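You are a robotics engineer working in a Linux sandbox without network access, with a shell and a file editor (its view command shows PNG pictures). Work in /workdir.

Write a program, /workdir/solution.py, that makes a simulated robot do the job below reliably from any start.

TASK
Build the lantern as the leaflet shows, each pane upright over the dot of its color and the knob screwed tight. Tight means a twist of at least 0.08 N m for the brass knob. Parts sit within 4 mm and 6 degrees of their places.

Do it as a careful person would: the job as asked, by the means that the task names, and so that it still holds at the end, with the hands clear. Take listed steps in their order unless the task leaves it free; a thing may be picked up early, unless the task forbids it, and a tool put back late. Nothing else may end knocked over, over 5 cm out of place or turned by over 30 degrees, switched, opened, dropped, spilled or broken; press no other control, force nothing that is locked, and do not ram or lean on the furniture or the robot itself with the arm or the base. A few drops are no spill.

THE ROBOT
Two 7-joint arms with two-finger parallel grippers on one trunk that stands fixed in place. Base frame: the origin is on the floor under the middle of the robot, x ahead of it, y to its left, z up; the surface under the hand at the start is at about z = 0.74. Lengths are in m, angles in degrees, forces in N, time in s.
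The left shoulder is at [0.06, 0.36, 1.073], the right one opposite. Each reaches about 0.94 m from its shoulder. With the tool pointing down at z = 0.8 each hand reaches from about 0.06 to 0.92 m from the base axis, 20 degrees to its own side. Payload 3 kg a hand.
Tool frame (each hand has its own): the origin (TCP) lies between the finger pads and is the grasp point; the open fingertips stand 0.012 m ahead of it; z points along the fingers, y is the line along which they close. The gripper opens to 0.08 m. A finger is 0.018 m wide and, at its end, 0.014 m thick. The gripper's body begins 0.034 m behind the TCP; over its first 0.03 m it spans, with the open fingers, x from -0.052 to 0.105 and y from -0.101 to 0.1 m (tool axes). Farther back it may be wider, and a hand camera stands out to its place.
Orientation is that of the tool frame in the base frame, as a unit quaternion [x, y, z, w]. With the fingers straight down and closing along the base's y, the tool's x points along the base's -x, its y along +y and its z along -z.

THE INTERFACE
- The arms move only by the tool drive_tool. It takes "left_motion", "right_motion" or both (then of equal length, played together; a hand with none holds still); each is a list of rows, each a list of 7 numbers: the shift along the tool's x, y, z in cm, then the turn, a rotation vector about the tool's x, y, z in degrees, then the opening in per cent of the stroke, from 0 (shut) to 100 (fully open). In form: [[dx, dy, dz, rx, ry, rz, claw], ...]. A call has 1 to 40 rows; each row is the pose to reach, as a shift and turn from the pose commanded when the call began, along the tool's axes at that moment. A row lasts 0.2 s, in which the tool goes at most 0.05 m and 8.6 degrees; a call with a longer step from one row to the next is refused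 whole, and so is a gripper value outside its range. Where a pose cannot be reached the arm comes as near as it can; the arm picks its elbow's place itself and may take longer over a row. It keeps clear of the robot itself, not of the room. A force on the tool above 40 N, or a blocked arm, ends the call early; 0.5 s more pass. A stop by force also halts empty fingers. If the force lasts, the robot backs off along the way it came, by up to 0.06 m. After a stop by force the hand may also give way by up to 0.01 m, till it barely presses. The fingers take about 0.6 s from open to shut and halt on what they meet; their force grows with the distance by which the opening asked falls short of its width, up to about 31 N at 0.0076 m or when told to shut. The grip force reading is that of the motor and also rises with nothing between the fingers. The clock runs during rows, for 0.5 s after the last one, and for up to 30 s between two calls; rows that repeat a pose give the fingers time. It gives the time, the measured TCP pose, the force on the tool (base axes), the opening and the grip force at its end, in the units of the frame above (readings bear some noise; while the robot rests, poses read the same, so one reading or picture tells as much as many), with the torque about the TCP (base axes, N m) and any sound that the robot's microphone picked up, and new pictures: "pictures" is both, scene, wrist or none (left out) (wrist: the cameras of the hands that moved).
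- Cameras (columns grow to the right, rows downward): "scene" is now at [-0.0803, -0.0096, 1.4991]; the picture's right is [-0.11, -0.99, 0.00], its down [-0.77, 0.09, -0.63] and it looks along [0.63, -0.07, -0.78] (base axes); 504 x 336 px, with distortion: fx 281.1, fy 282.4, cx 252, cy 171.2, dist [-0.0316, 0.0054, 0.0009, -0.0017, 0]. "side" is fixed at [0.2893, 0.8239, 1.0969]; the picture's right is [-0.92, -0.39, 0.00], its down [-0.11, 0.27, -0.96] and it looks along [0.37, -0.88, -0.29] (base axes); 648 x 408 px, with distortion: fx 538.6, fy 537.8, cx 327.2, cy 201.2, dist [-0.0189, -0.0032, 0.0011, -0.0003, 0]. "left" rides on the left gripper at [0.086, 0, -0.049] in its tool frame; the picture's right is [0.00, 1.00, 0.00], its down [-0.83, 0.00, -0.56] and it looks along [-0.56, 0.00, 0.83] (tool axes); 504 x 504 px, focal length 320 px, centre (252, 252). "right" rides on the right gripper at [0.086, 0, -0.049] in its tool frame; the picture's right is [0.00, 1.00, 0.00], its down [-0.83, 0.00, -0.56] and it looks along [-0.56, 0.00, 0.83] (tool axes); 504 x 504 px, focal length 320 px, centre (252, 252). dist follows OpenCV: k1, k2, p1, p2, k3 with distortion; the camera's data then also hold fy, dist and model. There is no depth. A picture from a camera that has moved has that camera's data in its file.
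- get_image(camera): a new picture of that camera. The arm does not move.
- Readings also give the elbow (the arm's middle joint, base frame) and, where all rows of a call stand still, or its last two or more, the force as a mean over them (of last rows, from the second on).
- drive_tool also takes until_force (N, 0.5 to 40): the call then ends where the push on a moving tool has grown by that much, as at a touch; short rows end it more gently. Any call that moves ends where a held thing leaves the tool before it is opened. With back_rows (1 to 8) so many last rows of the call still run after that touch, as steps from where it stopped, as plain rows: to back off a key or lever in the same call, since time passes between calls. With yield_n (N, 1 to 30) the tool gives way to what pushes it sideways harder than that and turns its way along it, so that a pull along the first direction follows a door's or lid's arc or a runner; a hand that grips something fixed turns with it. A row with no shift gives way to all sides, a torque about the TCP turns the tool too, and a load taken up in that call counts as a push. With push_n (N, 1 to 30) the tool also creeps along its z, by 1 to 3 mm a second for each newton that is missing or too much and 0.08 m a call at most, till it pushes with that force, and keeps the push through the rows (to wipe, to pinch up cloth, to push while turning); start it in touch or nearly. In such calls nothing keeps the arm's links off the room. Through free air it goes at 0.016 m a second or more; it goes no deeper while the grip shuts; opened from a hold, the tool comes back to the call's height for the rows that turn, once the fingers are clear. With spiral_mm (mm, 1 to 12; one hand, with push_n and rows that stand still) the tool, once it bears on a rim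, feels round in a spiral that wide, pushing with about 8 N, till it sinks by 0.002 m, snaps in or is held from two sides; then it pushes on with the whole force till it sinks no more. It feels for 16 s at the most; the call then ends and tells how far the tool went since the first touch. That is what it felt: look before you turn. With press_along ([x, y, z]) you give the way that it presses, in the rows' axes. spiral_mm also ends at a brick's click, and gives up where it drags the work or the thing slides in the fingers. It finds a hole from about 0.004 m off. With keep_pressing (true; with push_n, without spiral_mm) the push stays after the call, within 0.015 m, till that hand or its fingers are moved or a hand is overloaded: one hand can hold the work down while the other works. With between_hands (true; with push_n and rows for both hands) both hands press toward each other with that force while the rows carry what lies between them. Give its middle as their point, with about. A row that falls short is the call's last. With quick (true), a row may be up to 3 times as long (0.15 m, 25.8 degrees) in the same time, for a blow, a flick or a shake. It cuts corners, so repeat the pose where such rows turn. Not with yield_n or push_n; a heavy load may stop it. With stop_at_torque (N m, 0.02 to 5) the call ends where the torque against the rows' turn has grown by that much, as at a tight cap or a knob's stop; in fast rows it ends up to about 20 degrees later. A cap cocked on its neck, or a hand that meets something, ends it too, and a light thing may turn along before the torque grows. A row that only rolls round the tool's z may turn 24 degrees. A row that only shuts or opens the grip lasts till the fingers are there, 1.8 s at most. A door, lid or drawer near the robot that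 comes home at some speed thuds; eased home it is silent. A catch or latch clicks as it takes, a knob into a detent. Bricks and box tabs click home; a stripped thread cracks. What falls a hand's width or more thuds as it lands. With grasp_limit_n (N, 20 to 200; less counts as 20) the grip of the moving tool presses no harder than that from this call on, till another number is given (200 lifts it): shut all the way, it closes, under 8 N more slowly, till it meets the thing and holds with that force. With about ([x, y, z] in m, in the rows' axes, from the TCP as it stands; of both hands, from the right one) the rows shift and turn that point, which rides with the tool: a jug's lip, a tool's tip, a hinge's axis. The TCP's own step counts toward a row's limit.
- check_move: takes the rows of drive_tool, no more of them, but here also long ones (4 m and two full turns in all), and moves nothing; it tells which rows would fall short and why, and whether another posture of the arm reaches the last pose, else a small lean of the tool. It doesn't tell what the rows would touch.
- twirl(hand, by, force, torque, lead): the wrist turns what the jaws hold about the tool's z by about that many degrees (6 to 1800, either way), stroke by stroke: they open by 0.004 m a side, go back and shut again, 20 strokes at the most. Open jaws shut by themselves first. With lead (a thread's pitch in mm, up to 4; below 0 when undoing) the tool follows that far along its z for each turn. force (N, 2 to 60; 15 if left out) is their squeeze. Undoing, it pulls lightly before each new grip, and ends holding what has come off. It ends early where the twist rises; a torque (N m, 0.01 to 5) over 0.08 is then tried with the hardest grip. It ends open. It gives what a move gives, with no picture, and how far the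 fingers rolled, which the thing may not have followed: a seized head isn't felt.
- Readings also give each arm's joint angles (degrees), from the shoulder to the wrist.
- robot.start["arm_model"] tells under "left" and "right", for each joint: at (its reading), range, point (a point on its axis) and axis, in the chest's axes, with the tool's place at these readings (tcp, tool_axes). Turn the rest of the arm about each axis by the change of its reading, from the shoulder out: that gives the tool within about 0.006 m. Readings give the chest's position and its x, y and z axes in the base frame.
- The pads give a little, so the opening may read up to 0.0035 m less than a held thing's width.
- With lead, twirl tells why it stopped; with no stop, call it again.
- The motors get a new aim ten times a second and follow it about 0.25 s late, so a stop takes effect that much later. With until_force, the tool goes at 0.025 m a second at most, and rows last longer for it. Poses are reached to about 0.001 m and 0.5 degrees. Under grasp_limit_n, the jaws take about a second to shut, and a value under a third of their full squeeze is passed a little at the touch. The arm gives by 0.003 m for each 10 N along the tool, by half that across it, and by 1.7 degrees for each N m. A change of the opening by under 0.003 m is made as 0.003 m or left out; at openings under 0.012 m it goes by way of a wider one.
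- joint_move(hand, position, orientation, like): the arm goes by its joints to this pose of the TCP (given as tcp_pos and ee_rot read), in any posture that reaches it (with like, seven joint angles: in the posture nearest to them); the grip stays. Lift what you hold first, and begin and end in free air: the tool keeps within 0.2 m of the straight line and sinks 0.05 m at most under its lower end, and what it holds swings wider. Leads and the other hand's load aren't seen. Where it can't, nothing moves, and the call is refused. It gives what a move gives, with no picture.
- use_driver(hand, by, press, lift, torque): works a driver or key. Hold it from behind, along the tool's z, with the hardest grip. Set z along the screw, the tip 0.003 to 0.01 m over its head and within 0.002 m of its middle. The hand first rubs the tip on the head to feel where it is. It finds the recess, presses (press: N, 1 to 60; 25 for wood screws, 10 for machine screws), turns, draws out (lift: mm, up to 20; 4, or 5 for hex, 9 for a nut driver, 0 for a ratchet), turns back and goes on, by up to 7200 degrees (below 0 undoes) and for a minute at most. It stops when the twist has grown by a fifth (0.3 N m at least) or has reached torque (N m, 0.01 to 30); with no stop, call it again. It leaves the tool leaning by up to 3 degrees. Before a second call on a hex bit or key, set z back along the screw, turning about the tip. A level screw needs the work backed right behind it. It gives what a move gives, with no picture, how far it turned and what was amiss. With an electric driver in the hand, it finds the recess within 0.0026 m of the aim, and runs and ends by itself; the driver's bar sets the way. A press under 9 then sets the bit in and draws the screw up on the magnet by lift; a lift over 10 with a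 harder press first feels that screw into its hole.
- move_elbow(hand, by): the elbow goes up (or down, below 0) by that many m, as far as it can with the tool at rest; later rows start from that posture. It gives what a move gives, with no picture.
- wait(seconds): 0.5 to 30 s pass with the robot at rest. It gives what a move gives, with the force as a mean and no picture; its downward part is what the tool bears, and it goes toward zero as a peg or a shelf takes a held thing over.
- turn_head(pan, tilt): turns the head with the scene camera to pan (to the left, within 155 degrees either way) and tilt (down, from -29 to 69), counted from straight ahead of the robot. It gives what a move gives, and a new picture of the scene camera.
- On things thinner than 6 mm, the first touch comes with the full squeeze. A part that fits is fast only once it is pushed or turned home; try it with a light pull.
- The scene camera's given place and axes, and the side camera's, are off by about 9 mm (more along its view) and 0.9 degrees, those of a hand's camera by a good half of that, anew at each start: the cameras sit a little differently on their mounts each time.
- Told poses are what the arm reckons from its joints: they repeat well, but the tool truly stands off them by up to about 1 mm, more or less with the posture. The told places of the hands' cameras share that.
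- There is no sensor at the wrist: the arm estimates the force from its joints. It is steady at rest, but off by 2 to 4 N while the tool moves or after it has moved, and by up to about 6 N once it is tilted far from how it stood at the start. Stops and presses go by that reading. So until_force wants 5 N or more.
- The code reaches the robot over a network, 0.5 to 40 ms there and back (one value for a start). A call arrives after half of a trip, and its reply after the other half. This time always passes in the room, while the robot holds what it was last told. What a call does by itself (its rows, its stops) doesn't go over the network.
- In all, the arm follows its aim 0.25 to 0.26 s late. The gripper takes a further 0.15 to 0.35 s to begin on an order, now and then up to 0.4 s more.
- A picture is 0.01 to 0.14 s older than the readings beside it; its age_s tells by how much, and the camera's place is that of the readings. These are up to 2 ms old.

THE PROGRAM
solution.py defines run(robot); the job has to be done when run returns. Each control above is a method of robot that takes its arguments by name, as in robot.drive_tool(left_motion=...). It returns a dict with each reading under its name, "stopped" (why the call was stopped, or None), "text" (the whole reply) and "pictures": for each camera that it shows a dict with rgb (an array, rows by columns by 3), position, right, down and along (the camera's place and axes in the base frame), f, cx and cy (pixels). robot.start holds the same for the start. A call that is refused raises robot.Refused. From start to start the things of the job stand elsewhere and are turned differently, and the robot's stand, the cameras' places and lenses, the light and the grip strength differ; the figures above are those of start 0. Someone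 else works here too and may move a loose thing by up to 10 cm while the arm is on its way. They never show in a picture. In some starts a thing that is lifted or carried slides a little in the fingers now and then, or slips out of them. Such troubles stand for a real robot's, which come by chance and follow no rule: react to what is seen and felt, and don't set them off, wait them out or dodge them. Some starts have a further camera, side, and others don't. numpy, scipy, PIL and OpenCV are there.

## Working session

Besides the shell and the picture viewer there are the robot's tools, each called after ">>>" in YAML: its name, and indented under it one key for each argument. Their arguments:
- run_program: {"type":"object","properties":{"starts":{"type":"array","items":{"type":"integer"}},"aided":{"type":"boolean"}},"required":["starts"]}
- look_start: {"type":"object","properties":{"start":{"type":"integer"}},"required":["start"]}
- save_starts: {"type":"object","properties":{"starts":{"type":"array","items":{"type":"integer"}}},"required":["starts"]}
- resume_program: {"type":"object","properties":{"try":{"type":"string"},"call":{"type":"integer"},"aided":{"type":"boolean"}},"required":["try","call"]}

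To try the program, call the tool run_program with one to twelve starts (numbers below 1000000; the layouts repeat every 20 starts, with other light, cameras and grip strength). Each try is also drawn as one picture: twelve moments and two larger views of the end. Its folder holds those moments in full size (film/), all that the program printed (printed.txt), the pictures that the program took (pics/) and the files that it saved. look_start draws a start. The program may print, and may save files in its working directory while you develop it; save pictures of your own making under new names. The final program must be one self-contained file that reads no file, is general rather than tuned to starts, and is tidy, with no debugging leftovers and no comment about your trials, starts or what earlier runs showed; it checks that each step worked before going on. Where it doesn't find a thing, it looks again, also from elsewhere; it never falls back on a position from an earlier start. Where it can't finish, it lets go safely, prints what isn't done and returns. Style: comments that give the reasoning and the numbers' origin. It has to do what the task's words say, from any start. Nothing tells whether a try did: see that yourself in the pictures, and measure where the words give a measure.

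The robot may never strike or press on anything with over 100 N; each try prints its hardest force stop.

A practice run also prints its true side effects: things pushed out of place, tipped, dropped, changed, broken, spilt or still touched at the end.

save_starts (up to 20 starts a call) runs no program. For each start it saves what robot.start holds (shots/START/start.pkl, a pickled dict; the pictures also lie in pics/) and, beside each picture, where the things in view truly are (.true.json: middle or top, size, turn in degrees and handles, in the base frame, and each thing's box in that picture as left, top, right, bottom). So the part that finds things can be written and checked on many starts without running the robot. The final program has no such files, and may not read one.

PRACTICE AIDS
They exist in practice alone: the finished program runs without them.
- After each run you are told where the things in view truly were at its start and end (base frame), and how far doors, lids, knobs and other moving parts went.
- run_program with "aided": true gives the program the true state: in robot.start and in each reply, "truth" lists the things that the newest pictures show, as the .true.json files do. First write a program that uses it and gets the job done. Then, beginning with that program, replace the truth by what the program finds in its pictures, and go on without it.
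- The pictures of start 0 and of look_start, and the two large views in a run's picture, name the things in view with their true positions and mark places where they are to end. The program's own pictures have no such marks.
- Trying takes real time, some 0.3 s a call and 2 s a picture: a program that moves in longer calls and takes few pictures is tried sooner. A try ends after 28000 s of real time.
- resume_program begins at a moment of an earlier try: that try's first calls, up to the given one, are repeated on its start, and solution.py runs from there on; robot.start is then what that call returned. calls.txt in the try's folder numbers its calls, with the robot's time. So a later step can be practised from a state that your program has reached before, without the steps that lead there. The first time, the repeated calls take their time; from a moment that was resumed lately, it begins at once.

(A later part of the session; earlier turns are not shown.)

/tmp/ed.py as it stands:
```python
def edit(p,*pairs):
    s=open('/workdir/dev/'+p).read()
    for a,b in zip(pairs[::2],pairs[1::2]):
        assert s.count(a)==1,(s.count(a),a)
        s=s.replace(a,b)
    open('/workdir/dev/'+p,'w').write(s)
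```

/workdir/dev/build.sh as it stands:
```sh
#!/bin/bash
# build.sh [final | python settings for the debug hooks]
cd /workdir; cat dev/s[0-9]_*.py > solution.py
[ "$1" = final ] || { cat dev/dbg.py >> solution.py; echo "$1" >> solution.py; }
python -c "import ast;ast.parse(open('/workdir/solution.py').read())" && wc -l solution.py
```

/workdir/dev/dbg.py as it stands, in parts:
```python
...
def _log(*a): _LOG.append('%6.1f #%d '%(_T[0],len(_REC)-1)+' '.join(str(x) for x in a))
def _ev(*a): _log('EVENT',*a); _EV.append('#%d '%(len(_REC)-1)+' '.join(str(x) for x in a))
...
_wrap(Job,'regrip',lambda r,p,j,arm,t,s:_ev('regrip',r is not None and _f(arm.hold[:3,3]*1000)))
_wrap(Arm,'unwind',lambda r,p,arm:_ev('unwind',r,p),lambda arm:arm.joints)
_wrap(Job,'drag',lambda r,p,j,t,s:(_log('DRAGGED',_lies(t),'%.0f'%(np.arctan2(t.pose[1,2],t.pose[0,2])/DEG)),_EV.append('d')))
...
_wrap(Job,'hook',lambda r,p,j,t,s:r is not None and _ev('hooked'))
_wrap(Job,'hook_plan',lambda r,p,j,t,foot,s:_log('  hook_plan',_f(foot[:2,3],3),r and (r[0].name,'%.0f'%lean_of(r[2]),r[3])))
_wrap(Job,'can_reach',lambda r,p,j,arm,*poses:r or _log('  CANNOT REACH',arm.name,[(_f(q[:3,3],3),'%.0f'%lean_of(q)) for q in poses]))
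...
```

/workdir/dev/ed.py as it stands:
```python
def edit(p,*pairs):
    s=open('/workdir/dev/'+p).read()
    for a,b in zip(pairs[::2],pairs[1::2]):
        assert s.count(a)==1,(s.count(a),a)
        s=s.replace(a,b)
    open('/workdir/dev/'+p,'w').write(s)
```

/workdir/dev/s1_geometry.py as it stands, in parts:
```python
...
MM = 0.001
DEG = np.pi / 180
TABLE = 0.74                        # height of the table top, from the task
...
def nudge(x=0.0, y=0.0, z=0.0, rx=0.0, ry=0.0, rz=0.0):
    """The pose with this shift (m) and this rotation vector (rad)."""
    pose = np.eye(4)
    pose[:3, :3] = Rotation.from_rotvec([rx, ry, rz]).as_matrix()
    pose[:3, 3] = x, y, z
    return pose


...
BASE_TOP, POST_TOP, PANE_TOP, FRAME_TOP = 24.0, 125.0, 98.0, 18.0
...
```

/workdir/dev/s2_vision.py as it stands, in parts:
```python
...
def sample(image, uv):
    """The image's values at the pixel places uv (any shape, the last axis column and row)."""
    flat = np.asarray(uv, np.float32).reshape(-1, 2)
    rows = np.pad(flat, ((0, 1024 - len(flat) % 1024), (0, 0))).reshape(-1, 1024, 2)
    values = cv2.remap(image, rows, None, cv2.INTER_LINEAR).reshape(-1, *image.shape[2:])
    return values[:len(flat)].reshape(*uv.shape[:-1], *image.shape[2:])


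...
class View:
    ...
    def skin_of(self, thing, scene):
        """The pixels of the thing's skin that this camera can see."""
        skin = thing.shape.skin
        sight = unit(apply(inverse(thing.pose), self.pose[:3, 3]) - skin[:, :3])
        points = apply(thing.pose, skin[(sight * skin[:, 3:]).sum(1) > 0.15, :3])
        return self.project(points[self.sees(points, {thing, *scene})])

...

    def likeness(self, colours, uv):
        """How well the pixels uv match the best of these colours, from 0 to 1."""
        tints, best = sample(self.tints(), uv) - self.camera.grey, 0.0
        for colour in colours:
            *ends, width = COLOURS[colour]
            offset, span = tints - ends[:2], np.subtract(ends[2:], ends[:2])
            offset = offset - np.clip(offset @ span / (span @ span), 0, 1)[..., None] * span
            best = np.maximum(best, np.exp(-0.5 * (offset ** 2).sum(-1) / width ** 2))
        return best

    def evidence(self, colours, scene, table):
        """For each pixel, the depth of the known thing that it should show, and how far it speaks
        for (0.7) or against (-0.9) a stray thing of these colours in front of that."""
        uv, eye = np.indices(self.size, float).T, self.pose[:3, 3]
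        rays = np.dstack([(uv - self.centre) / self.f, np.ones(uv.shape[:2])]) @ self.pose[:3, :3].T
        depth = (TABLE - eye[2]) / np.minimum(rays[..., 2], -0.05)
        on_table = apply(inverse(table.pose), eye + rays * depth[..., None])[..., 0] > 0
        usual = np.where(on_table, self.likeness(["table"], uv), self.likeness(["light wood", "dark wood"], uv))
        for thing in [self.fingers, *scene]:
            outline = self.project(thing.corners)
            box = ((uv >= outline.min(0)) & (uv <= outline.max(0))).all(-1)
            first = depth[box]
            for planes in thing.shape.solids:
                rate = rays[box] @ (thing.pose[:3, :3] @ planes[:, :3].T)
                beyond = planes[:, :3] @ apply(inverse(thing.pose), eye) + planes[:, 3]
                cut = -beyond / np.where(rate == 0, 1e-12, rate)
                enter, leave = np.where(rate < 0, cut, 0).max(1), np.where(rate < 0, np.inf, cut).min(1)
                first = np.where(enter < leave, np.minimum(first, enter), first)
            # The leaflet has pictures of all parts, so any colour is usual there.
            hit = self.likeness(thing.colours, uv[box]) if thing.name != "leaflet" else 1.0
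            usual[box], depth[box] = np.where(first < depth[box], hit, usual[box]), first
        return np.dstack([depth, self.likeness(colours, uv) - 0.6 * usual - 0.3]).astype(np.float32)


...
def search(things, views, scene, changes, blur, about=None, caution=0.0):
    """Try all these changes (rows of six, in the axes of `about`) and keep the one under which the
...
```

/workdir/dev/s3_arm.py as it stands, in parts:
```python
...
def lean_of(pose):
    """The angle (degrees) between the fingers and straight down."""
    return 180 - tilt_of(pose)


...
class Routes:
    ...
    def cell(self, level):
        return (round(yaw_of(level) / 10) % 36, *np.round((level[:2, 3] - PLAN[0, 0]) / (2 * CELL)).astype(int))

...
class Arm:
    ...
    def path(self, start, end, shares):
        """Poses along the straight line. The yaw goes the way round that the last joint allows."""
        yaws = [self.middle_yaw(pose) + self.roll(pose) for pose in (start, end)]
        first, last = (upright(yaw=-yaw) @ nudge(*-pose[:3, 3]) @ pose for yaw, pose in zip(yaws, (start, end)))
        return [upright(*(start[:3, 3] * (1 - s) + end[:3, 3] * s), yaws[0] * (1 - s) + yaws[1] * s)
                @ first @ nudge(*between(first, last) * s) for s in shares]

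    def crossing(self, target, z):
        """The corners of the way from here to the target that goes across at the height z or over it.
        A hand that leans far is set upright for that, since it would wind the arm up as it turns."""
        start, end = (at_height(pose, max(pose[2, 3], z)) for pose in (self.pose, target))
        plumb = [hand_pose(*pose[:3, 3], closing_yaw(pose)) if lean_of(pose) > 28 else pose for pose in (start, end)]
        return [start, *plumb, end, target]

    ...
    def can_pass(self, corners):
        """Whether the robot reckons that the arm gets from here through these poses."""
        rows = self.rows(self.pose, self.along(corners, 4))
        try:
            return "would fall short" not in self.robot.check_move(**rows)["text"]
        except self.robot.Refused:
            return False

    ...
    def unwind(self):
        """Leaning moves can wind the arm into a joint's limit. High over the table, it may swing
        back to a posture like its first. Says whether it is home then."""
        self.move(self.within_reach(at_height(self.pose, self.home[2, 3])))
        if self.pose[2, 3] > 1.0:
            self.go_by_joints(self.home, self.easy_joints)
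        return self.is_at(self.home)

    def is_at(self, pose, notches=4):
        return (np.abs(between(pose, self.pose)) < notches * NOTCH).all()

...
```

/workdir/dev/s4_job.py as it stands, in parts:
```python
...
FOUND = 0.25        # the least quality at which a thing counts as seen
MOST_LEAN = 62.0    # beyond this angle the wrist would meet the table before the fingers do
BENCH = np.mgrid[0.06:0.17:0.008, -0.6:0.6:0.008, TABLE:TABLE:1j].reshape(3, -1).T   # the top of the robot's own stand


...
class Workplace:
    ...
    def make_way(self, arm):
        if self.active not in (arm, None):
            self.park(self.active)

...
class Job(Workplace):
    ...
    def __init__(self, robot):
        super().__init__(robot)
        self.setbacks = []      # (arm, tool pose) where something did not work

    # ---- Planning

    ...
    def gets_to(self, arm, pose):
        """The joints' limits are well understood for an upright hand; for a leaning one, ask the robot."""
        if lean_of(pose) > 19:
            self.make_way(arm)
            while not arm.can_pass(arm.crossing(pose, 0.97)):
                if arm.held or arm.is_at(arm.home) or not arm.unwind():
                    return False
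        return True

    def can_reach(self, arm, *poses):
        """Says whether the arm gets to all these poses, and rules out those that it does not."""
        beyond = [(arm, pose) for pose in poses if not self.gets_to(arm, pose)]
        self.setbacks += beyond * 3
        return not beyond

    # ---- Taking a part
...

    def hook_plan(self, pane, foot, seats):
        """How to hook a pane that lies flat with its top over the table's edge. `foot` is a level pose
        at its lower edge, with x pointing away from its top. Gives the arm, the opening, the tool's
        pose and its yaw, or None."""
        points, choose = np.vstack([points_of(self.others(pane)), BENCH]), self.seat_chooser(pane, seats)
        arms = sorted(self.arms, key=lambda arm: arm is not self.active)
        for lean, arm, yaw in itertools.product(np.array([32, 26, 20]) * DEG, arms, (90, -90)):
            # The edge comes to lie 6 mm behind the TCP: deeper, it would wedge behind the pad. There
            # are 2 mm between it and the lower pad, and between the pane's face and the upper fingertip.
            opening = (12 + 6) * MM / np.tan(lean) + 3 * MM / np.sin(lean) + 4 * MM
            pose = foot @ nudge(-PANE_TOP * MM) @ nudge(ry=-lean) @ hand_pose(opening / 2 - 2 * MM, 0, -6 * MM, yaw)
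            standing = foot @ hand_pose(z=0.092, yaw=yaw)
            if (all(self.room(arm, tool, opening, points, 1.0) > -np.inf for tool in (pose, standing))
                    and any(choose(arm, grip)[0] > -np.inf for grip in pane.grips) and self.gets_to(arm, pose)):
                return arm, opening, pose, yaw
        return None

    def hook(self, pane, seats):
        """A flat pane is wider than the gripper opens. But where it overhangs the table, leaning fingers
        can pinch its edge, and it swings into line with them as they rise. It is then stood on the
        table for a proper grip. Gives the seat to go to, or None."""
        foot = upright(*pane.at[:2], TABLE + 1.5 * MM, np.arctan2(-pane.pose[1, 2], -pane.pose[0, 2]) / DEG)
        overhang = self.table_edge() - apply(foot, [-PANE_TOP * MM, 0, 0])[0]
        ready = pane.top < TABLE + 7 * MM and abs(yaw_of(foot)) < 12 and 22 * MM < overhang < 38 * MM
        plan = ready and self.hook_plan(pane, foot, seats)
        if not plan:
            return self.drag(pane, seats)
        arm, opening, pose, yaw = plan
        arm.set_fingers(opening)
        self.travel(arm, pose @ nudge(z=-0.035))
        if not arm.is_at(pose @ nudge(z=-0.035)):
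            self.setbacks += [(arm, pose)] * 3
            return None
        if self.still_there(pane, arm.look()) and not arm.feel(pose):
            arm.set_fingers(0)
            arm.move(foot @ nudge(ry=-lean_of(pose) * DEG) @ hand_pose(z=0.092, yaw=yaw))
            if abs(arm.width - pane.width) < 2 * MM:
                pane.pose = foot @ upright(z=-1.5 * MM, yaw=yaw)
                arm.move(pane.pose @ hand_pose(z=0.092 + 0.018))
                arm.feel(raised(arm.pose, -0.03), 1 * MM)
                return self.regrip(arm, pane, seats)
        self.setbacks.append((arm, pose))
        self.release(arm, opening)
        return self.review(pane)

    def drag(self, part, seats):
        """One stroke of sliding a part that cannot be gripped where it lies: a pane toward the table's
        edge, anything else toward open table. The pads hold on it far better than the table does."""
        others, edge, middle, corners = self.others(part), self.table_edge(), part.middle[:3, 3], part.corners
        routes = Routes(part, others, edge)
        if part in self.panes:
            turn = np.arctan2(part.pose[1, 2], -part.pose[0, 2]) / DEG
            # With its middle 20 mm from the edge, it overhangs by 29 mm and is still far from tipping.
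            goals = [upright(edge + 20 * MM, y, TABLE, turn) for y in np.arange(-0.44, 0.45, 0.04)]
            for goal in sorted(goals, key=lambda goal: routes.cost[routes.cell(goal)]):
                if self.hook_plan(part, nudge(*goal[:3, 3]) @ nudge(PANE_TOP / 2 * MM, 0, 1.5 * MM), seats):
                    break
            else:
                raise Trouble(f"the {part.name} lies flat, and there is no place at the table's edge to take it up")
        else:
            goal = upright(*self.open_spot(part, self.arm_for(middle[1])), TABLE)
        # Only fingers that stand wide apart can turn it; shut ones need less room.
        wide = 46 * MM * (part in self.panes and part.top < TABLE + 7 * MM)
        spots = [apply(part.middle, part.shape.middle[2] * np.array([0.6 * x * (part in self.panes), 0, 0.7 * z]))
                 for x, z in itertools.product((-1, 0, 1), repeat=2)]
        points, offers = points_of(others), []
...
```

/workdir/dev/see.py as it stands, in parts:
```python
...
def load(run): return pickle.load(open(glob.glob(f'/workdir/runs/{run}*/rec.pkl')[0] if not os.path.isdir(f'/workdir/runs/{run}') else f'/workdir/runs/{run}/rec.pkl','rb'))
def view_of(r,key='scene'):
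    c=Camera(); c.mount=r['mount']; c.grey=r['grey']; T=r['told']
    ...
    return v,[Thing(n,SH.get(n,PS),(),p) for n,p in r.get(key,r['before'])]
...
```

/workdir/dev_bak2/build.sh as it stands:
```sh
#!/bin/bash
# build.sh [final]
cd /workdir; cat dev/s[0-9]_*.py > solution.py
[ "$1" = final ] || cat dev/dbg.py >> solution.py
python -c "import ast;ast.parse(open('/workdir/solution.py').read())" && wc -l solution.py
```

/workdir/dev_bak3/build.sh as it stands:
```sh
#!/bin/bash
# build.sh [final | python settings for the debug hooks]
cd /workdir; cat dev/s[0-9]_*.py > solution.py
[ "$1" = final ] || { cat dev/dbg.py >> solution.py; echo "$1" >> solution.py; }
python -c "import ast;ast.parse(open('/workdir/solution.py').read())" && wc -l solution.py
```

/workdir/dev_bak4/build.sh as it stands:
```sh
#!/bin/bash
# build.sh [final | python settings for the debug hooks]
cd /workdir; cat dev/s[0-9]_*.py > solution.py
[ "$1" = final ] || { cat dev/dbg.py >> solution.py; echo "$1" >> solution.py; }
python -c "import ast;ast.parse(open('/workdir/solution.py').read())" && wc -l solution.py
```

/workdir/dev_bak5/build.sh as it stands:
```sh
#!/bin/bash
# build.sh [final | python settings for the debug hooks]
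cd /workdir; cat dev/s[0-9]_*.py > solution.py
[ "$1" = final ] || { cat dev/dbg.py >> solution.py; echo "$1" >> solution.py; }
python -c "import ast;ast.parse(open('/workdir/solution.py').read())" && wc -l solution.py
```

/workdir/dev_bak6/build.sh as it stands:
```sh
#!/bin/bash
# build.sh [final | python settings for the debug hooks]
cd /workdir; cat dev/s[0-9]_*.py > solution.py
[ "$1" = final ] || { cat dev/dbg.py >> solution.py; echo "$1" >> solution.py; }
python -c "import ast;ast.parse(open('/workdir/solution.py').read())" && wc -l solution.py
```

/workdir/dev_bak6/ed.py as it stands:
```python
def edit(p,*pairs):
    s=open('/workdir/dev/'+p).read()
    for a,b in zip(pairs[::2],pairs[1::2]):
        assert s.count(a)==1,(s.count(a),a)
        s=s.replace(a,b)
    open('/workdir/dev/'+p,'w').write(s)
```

View /tmp/a.png

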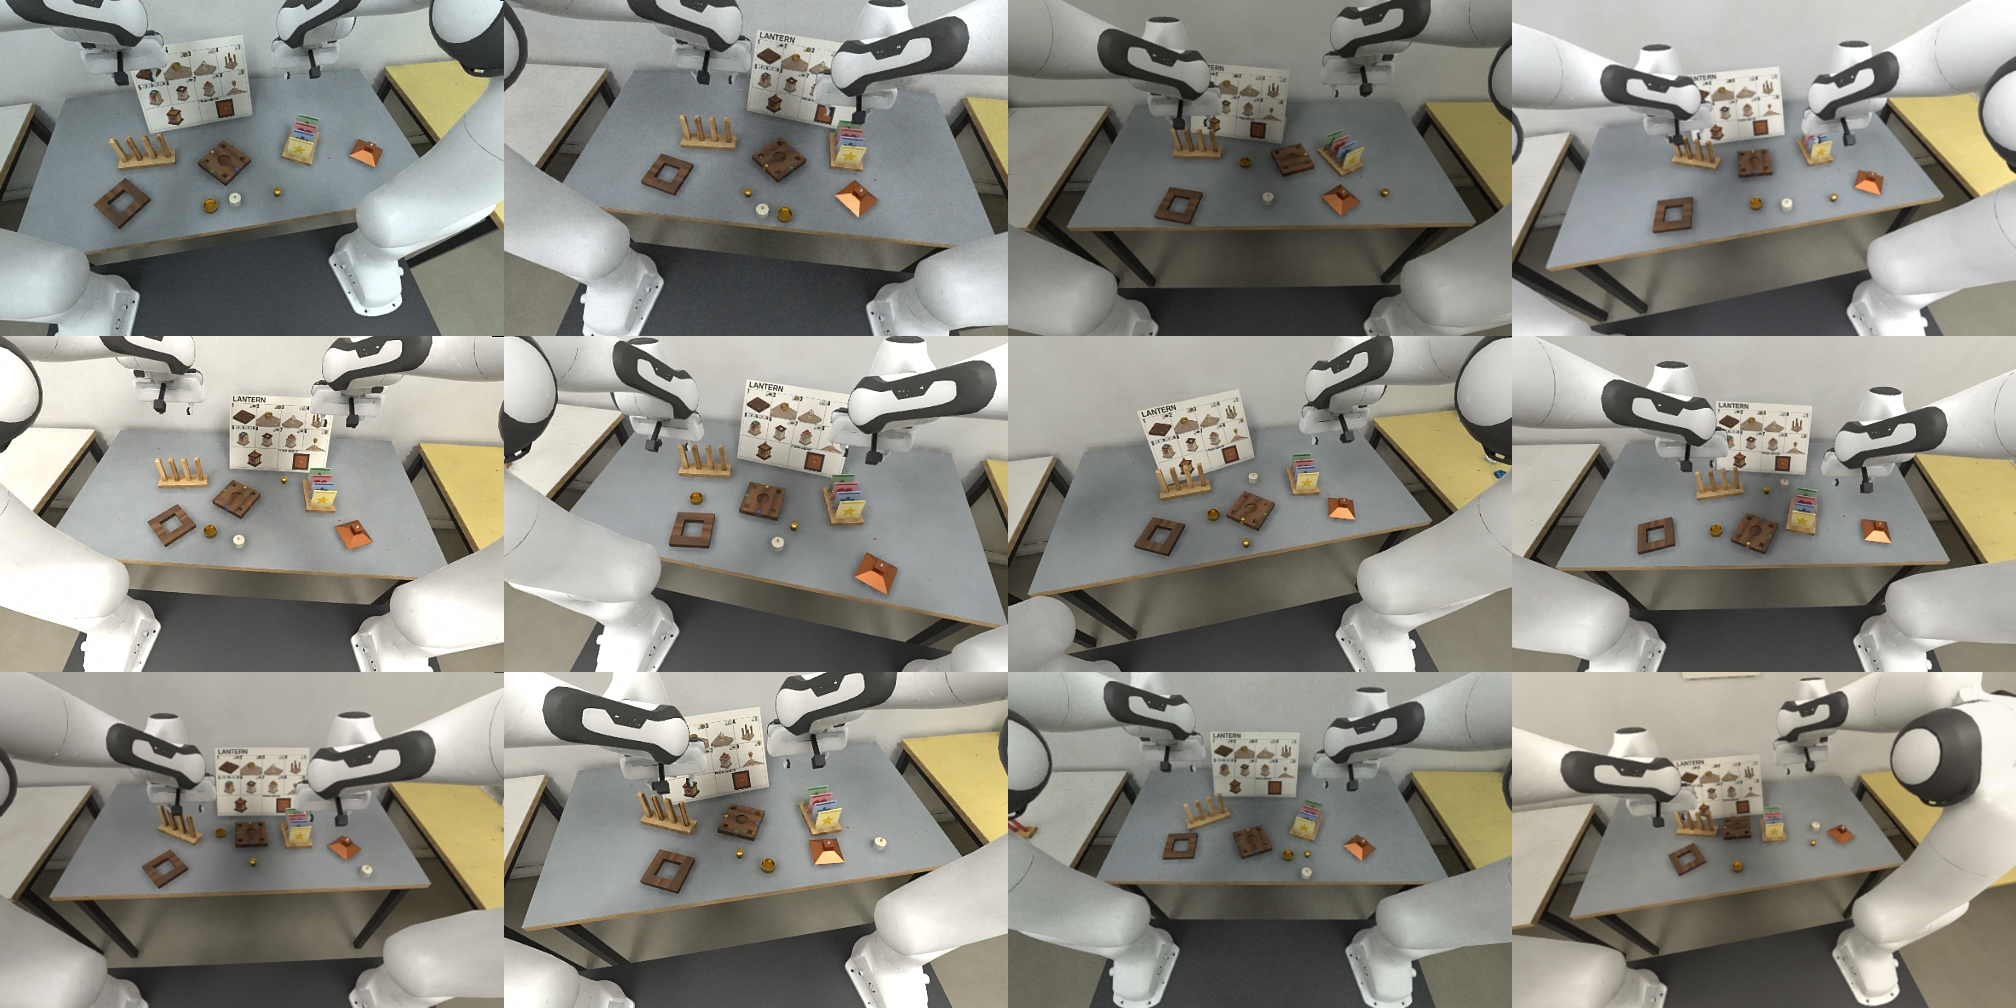

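```bash
cd /workdir; python - <<'E'
import glob,re
for f in sorted(glob.glob('runs/0[4-6]*/log.txt')):
    L=[l for l in open(f) if '    fit' not in l]
    for i,l in enumerate(L):
        m=re.search(r"hook_plan (\[.*?\]) \('(\w+)', '(\d+)', (\S+)\)",l)
        if m:
            nxt=[x for x in L[i+1:i+40] if re.search('hook_plan|DRAGGED|hooked|review',x)][:1]
            between=L[i+1:i+40]
            k=next((n for n,x in enumerate(between) if re.search('hook_plan|DRAGGED|hooked|review',x)),0)
            if nxt and ('hooked' in nxt[0] or ('review' in nxt[0] and not any('DRAGGED' in x for x in between[k:k+2]))):
                print(f[5:18],m.groups(),'OK' if 'hooked' in nxt[0] else 'FAIL',[re.search(r'fingers 0 (\S+)',x).group(1) for x in between[:k] if 'fingers 0 ' in x])
E
grep "EVENT" runs/067_start120/log.txt | grep -v unwind | cut -c1-160;  grep "EVENT" runs/067_start121/log.txt | grep -v unwind | cut -c1-160; grep -c DRAGGED runs/067*/log.txt; grep DRAGGED runs/067_start121/log.txt | cut -c22-100 | tr '\n' ';'
```

```text
047_start18/l ('[0.431 -0.200]', 'left', '32', '-90') OK ['0.023', '0.003']
047_start3/lo ('[0.428 -0.082]', 'left', '32', '-90') OK ['0.0269', '0.0031']
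056_start17/l ('[0.430 -0.241]', 'left', '32', '-90') FAIL ['0.0']
056_start17/l ('[0.430 -0.240]', 'left', '32', '-90') FAIL ['0.0']
056_start17/l ('[0.430 -0.240]', 'left', '32', '-90') FAIL ['0.0']
056_start17/l ('[0.429 -0.077]', 'left', '32', '-90') OK ['0.0266', '0.0029']
057_start14/l ('[0.378 -0.117]', 'right', '32', '90') OK ['0.0238', '0.0031']
057_start16/l ('[0.378 -0.080]', 'right', '32', '90') OK ['0.0234', '0.0024']
057_start3/lo ('[0.426 -0.036]', 'right', '32', '90') OK ['0.0258', '0.0031']
057_start8/lo ('[0.329 -0.079]', 'right', '20', '90') OK ['0.0352', '0.003']
065_start119/ ('[0.430 -0.240]', 'right', '20', '90') OK ['0.0388', '0.003']
067_start120/ ('[0.380 -0.156]', 'right', '20', '90') FAIL ['0.029']
067_start120/ ('[0.378 -0.120]', 'right', '32', '90') OK ['0.0227', '0.0032']
067_start121/ ('[0.428 -0.241]', 'right', '20', '90') OK ['0.0394', '0.0024']
067_start124/ ('[0.329 -0.120]', 'right', '20', '90') FAIL ['0.0317']
067_start124/ ('[0.328 -0.079]', 'right', '20', '90') FAIL ['0.0']
067_start124/ ('[0.326 0.073]', 'left', '20', '-90') FAIL ['0.0373']
067_start124/ ('[0.326 0.089]', 'left', '20', '-90') FAIL ['0.0355']
067_start124/ ('[0.326 0.103]', 'left', '20', '-90') OK ['0.0317', '0.003']
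067_start125/ ('[0.426 -0.121]', 'right', '32', '90') OK ['0.0263', '0.0031']
 112.4 #16 EVENT LOWER cup short 2.2
 492.1 #73 EVENT INJECT yellow pane 1.7 [0.61 -0.09 0.99]
 544.3 #82 EVENT FOUND yellow pane at [0.593 -0.231 0.760] tilt 90
2108.6 #198 EVENT regrip [-1.5 -0.9 91.5]
2108.6 #198 EVENT hooked
2160.8 #205 EVENT DROP top frame 1.5s [0.489 0.216 0.861] w 0.0 told
2213.7 #212 EVENT FOUND top frame at [0.449 0.213 0.748] tilt 0
2317.8 #227 EVENT moved knob 58
 101.5 #14 EVENT moved cup 86
 384.9 #56 EVENT INJECT green pane 1.5 [0.61 -0.16 0.99]
 433.5 #65 EVENT FOUND green pane at [0.606 -0.162 0.794] tilt 6
 502.9 #74 EVENT INJECT red pane 1.1 [0.57 -0.15 0.99]
 546.2 #81 EVENT FOUND red pane at [0.655 -0.178 0.753] tilt 103
2247.5 #208 EVENT regrip [-1.3 -0.3 92.9]
2247.5 #208 EVENT hooked
runs/067_start120/log.txt:22
runs/067_start121/log.txt:25
runs/067_start122/log.txt:0
runs/067_start123/log.txt:0
runs/067_start124/log.txt:18
runs/067_start125/log.txt:12
runs/067_start126/log.txt:1
runs/067_start127/log.txt:0
d pane at [0.694 -0.182 0.742] tilt 90 -28;d pane at [0.700 -0.145 0.742] tilt 90 -28;d pane at [0.715 -0.136 0.742] tilt 90 -36;ed pane at [0.729 -0.146 0.742] tilt 90 -11;ed pane at [0.719 -0.155 0.742] tilt 90 5;ed pane at [0.710 -0.165 0.742] tilt 90 25;ed pane at [0.702 -0.163 0.742] tilt 90 33;ed pane at [0.694 -0.176 0.742] tilt 90 54;ed pane at [0.683 -0.191 0.742] tilt 90 63;ed pane at [0.677 -0.214 0.742] tilt 90 80;ed pane at [0.675 -0.247 0.742] tilt 90 98;ed pane at [0.676 -0.246 0.742] tilt 90 98;ed pane at [0.684 -0.255 0.741] tilt 90 115;ed pane at [0.691 -0.264 0.742] tilt 90 136;ed pane at [0.687 -0.274 0.741] tilt 90 154;ed pane at [0.665 -0.276 0.742] tilt 90 165;ed pane at [0.648 -0.278 0.741] tilt 90 171;ed pane at [0.622 -0.272 0.741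] tilt 90 180;ed pane at [0.572 -0.272 0.742] tilt 90 180;ed pane at [0.525 -0.272 0.741] tilt 90 179;ed pane at [0.512 -0.272 0.741] tilt 90 179;ed pane at [0.461 -0.272 0.741] tilt 90 179;ed pane at [0.413 -0.272 0.741] tilt 90 179;ed pane at [0.381 -0.257 0.741] tilt 90 179;ed pane at [0.379 -0.241 0.742] tilt 90 180;
```

```bash
cd /workdir; python - <<'E'
import sys; sys.path.insert(0,'dev')
from ed import edit
edit('s2_vision.py',
'''    def likeness(self, colours, uv):
        """How well the pixels uv match the best of these colours, from 0 to 1."""
        tints, best = sample(self.tints(), uv) - self.camera.grey, 0.0
''','''    def likeness(self, colours, uv, leeway=0.0):
        """How well the pixels uv match the best of these colours, from 0 to 1."""
        tints, best = sample(self.tints(), uv) - self.camera.grey, 0.0
''',
'''.sum(-1) / width ** 2))''','''.sum(-1) / (width + leeway) ** 2))''',
'''        return np.dstack([depth, self.likeness(colours, uv) - 0.6 * usual - 0.3]).astype(np.float32)
''','''        # A pale part that lies face up may be too bright for the camera, which shifts its tint by some 0.15.
        stray = self.likeness(colours, uv, leeway=0.15 * (self.rgb.max(2) > 243))
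        return np.dstack([depth, stray - 0.6 * usual - 0.3]).astype(np.float32)
''')
edit('s4_job.py',
'''        self.setbacks = []      # (arm, tool pose) where something did not work
''','''        self.setbacks = []      # (arm, tool pose) where something did not work
        self.beyond = []        # likewise, where an arm does not get even from its home
''',
'''        if lean_of(pose) > 19:
            self.make_way(arm)
            while not arm.can_pass(arm.crossing(pose, 0.97)):
                if arm.held or arm.is_at(arm.home) or not arm.unwind():
                    return False
        return True

    def can_reach(self, arm, *poses):
        """Says whether the arm gets to all these poses, and rules out those that it does not."""
        beyond = [(arm, pose) for pose in poses if not self.gets_to(arm, pose)]
        self.setbacks += beyond * 3
        return not beyond
''','''        if lean_of(pose) < 19:
            return True
        if any(by is arm and np.allclose(pose, where, atol=2 * MM) for by, where in self.beyond):
            return False
        self.make_way(arm)
        while not arm.can_pass(arm.crossing(pose, 0.97)):
            if arm.is_at(arm.home):
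                self.beyond.append((arm, pose))
                return False
            if arm.held or not arm.unwind():
                return False
        return True

    def can_reach(self, arm, *poses):
        """Says whether the arm gets to all these poses, and rules out those that it does not."""
        missed = [(arm, pose) for pose in poses if not self.gets_to(arm, pose)]
        self.setbacks += missed * 3
        return not missed
''',
'''    def hook_plan(self, pane, foot, seats):''','''    def hook_plan(self, pane, foot, seats, leans):''',
'''itertools.product(np.array([32, 26, 20]) * DEG, arms, (90, -90))''','''itertools.product(np.multiply(leans, DEG), arms, (90, -90))''',
'''self.hook_plan(pane, foot, seats)
''','''self.hook_plan(pane, foot, seats, HOOK_LEANS)
''',
'''            for goal in sorted(goals, key=lambda goal: routes.cost[routes.cell(goal)]):
                if self.hook_plan(part, nudge(*goal[:3, 3]) @ nudge(PANE_TOP / 2 * MM, 0, 1.5 * MM), seats):
                    break
''','''            # Each degree of lean is worth a detour of five steps.
            for goal, lean in sorted(itertools.product(goals, HOOK_LEANS),
                                     key=lambda offer: routes.cost[routes.cell(offer[0])] - 5 * offer[1]):
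                if self.hook_plan(part, nudge(*goal[:3, 3]) @ nudge(PANE_TOP / 2 * MM, 0, 1.5 * MM), seats, [lean]):
                    break
''',
'''BENCH = np.mgrid[0.06:0.17:0.008, -0.6:0.6:0.008, TABLE:TABLE:1j].reshape(3, -1).T   # the top of the robot's own stand
''','''HOOK_LEANS = 32, 26, 20     # the more the fingers lean, the less they push a flat pane away as they shut on its edge
BENCH = np.mgrid[0.06:0.17:0.008, -0.6:0.6:0.008, TABLE:TABLE:1j].reshape(3, -1).T   # the top of the robot's own stand
''')
edit('dbg.py',"lambda r,p,j,t,foot,s:_log('  hook_plan'","lambda r,p,j,t,foot,s,l:r and _log('  hook_plan'",
"lambda r,p,arm:_ev('unwind',r,p)","lambda r,p,arm:(_log('unwind',r,p),_EV.append('u' if r else 'UNWIND FAILED'))")
E
cat dev/fall.py | head -40
```

```text
# fall.py RUN name[:k] first,second,third[@radius] ...   offline locate_fallen on recorded views
import sys; A=sys.argv[1:]; __name__='x'
exec(open('/workdir/dev/see.py').read())
COL={'base':['dark wood'],'top frame':['dark wood'],'roof':['copper'],'cup':['brass'],'knob':['brass'],'tea light':['white'],'post':['light wood'],'post block':['light wood'],'pane block':['light wood'],'leaflet':['paper']}
def case(run,name,idx,radius=0.05,edge=0.2,k=None):
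    rec=load(run); views=[view_of(rec[i])[0] for i in idx]; sc=view_of(rec[idx[-1]])[1]
    for t in sc: t.colours=COL.get(t.name) or [t.name.split()[0]]
    c=[t for t in sc if t.name==name]
    if len(c)>1 and k is None:
        eye=views[-1].pose; k=np.argmin([np.linalg.norm(apply(inverse(eye),t.middle[:3,3])[:2]) for t in c])
    part=c[k or 0]; part.is_round=name in('cup','tea light','knob'); was=part.pose; t0=time.time()
    q=locate_fallen(part,views,sc,Thing('table',table_shape(),pose=upright(edge,0,TABLE)),part.middle[:3,3],radius)
    print(run[-7:],idx,'q %.2f'%q,'agree %.0f'%agreement(part,views,sc),np.round(part.middle[:3,3],3),'tilt %.0f (was %.0f)'%(tilt_of(part.pose),tilt_of(was)),'low %.1f'%((part.corners[:,2].min()-TABLE)*1000),'%.1fs'%(time.time()-t0))
    return [label(overlay(v,[part],sc,250),i) for v,i in zip(views,idx)]
if A:
    ims=[]
    for a in A[2:]:
        a,*r=a.split('@'); ims+=case(A[0],A[1],[int(i) for i in a.split(',')],*map(float,r))[:3]
    sheet(ims,6)
```

```bash
cd /workdir; python dev/fall.py 067_start127 "yellow pane" 59,60,61,62@0.24 63,64,65; python dev/fall.py 067_start125 "yellow pane" 69,70,71 >/tmp/x; cat /tmp/x; grep "locate_fallen" runs/067_start125/log.txt | head -4;  python dev/fall.py 067_start127 "yellow pane" 59,60,61,62@0.24 63,64,65 >/dev/null
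```

```text
tart127 [59, 60, 61, 62] q 0.96 agree 271 [ 0.58 -0.38  0.75] tilt 103 (was 87) low 0.5 7.2s
tart127 [63, 64, 65] q 0.95 agree 186 [ 0.58 -0.38  0.75] tilt 102 (was 93) low 1.0 5.5s
tart125 [69, 70, 71] q 0.21 agree -49 [ 0.56 -0.38  0.79] tilt 89 (was 102) low 2.9 5.5s
 403.9 #61   locate_fallen 0.27 yellow pane at [0.560 -0.374 0.791] tilt 163
 430.0 #64   locate_fallen 0.25 yellow pane at [0.572 -0.379 0.782] tilt 180
 463.1 #68   locate_fallen 0.73 yellow pane at [0.557 -0.375 0.753] tilt 102
 497.7 #71   locate_fallen 0.79 yellow pane at [0.558 -0.376 0.753] tilt 102
```

View /tmp/a.png

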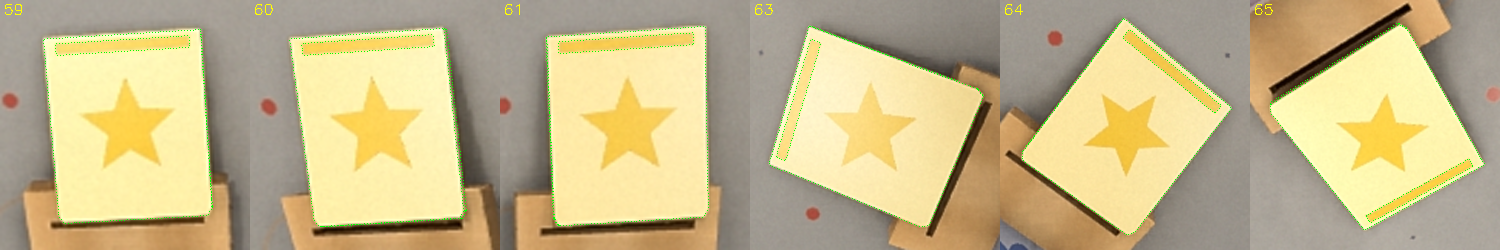

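```bash
cd /workdir; cat > /tmp/tint.py <<'E'
import sys; sys.argv=['x']
exec(open('/workdir/dev/see.py').read().split("if __name__")[0])
import re
for f in sorted(glob.glob('/workdir/runs/0[4-6]*/log.txt')):
    L=open(f).read(); seen=set()
    for m in list(re.finditer(r'#(\d+) (?:EVENT FOUND|DRAGGED) (\w+ pane) at .*? tilt (\d+)',L)):
        i,name,tilt=int(m.group(1)),m.group(2),int(m.group(3))
        if not 60<tilt<120 or name in seen: continue
        seen.add(name); rec=load(f.split('/')[-2]); out=[]
        for k in (i-2,i-1,i):
            v,_=view_of(rec[k]); sc=view_of(rec[i])[1]; p=[t for t in sc if t.name==name][0]
            uv=v.skin_of(p,sc)
            if len(uv)<10: continue
            t=np.median(sample(v.tints(),uv)-v.camera.grey,0); rgb=np.median(sample(v.rgb,uv),0)
            out.append('%s %s %.2f'%(rgb.astype(int),t.round(2),v.likeness([name.split()[0]],uv).mean()))
        print(f.split('/')[-2],name[:3],' | '.join(out))
E
python /tmp/tint.py
```

```text
047_start18 red [229 166 156] [0.31 0.04] 0.70 | [225 164 154] [0.31 0.04] 0.71 | [202 149 140] [0.3  0.04] 0.80
047_start3 blu [144 159 179] [-0.07 -0.13] 0.93 | [144 156 175] [-0.06 -0.12] 0.88 | [132 145 163] [-0.07 -0.14] 0.95
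056_start17 blu [135 150 174] [-0.07 -0.14] 0.87 | [143 160 183] [-0.08 -0.14] 0.87 | [138 152 173] [-0.07 -0.13] 0.95
057_start14 blu [154 172 197] [-0.07 -0.14] 0.95 | [171 190 216] [-0.07 -0.14] 0.98 | [162 180 205] [-0.07 -0.14] 0.97
057_start16 blu [145 159 180] [-0.08 -0.14] 0.87 | [136 148 167] [-0.07 -0.14] 0.95 | [135 146 166] [-0.07 -0.14] 0.96
057_start3 blu [138 149 167] [-0.07 -0.13] 0.95 | [143 155 176] [-0.07 -0.14] 0.91 | [139 151 171] [-0.07 -0.14] 0.88
057_start8 gre [152 176 144] [-0.14  0.17] 0.72 | [129 149 121] [-0.14  0.18] 0.70 | [147 170 139] [-0.14  0.17] 0.66
062_start111 red 
064_start119 gre [154 185 156] [-0.14  0.17] 0.66 | [180 217 183] [-0.15  0.17] 0.62 | [149 178 150] [-0.14  0.17] 0.65
065_start119 gre [166 199 168] [-0.14  0.17] 0.65 | [186 224 189] [-0.15  0.17] 0.60 | [153 183 155] [-0.15  0.17] 0.63
067_start120 yel [227 208 141] [0.09 0.34] 0.83 | [222 205 140] [0.09 0.34] 0.79 | [213 197 138] [0.09 0.32] 0.78
067_start121 red [178 128 121] [0.32 0.04] 0.76 | [180 130 123] [0.32 0.04] 0.77 | [176 126 118] [0.32 0.05] 0.74
067_start122 blu [152 170 196] [-0.07 -0.14] 0.87 | [141 158 183] [-0.08 -0.14] 0.84 | [152 169 193] [-0.07 -0.13] 0.97
067_start124 blu [149 165 193] [-0.07 -0.14] 0.88 | [161 179 208] [-0.07 -0.14] 0.89 | [162 179 206] [-0.06 -0.13] 0.97
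067_start125 yel [230 219 158] [0.08 0.32] 0.64 | [233 223 162] [0.08 0.31] 0.66 | [244 233 174] [0.07 0.29] 0.49
```

```bash
cd /workdir; sed -i "s/cv2.setNumThreads(1)/cv2.setNumThreads(1); __name__='__main__'/; s/os.cpu_count()/2/" dev/bench.py; time python dev/bench.py
```

```text
0.24 72 of 72 exact 55
0.05 53 of 72 exact 55
mean time 6.7
044/1 #22 cup r0.05 q0.78 d16 t153; 044/1 #37 cup r0.05 q0.76 d5 t176; 044/1 #58 cup r0.05 q0.73 d11 t160; 044/1 #93 cup r0.05 q0.74 d12 t160; 044/1 #108 cup r0.05 q0.74 d10 t165; 044/1 #117 cup r0.05 q0.76 d8 t169; 044/1 #131 cup r0.05 q0.76 d20 t145; 044/1 #140 cup r0.05 q0.73 d12 t159; 044/1 #163 cup r0.05 q0.68 d8 t172; 044/1 #172 cup r0.05 q0.71 d9 t164; 044/1 #193 cup r0.05 q0.73 d10 t164; 044/1 #215 cup r0.05 q0.71 d10 t164; 044/4 #25 cup r0.05 q0.72 d9 t166; 044/4 #73 cup r0.05 q0.70 d13 t159; 044/4 #82 cup r0.05 q0.71 d14 t154; 044/4 #124 cup r0.05 q0.68 d12 t162; 044/4 #150 cup r0.05 q0.68 d11 t162; 046/13 #37 tea light r0.05 q0.86 d25 t179; 067/125 #71 yellow pane r0.05 q0.17 d82 t102
real	8m3.285s
user	15m54.388s
sys	0m2.938s
```

```bash
cd /workdir; cp dev/s2_vision.py /tmp/s2_before.py; sed -i "s/^C=cases()/C=[c for c in cases() if c[0]>'047']/" dev/bench.py; python - <<'E'
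import sys; sys.path.insert(0,'dev')
from ed import edit
edit('s2_vision.py',
'''        # A pale part that lies face up may be too bright for the camera, which shifts its tint by some 0.15.
        stray = self.likeness(colours, uv, leeway=0.15 * (self.rgb.max(2) > 243))
''','''        # Lying face up, a pale part takes on the lamp's tint, and more so where it is too bright for the camera.
        stray = self.likeness(colours, uv, leeway=np.where(self.rgb.max(2) > 235, 0.15, 0.02))
''')
E
time timeout 560 python dev/bench.py
```

```text
0.24 51 of 51 exact 51
0.05 51 of 51 exact 51
mean time 6.3

real	5m24.065s
user	10m38.676s
sys	0m1.703s
```

```bash
cd /workdir; dev/build.sh "_P.update(p=0.35,only=['pane'],t=(1.1,1.9),salt=12)"
```

```text
2188 solution.py
```

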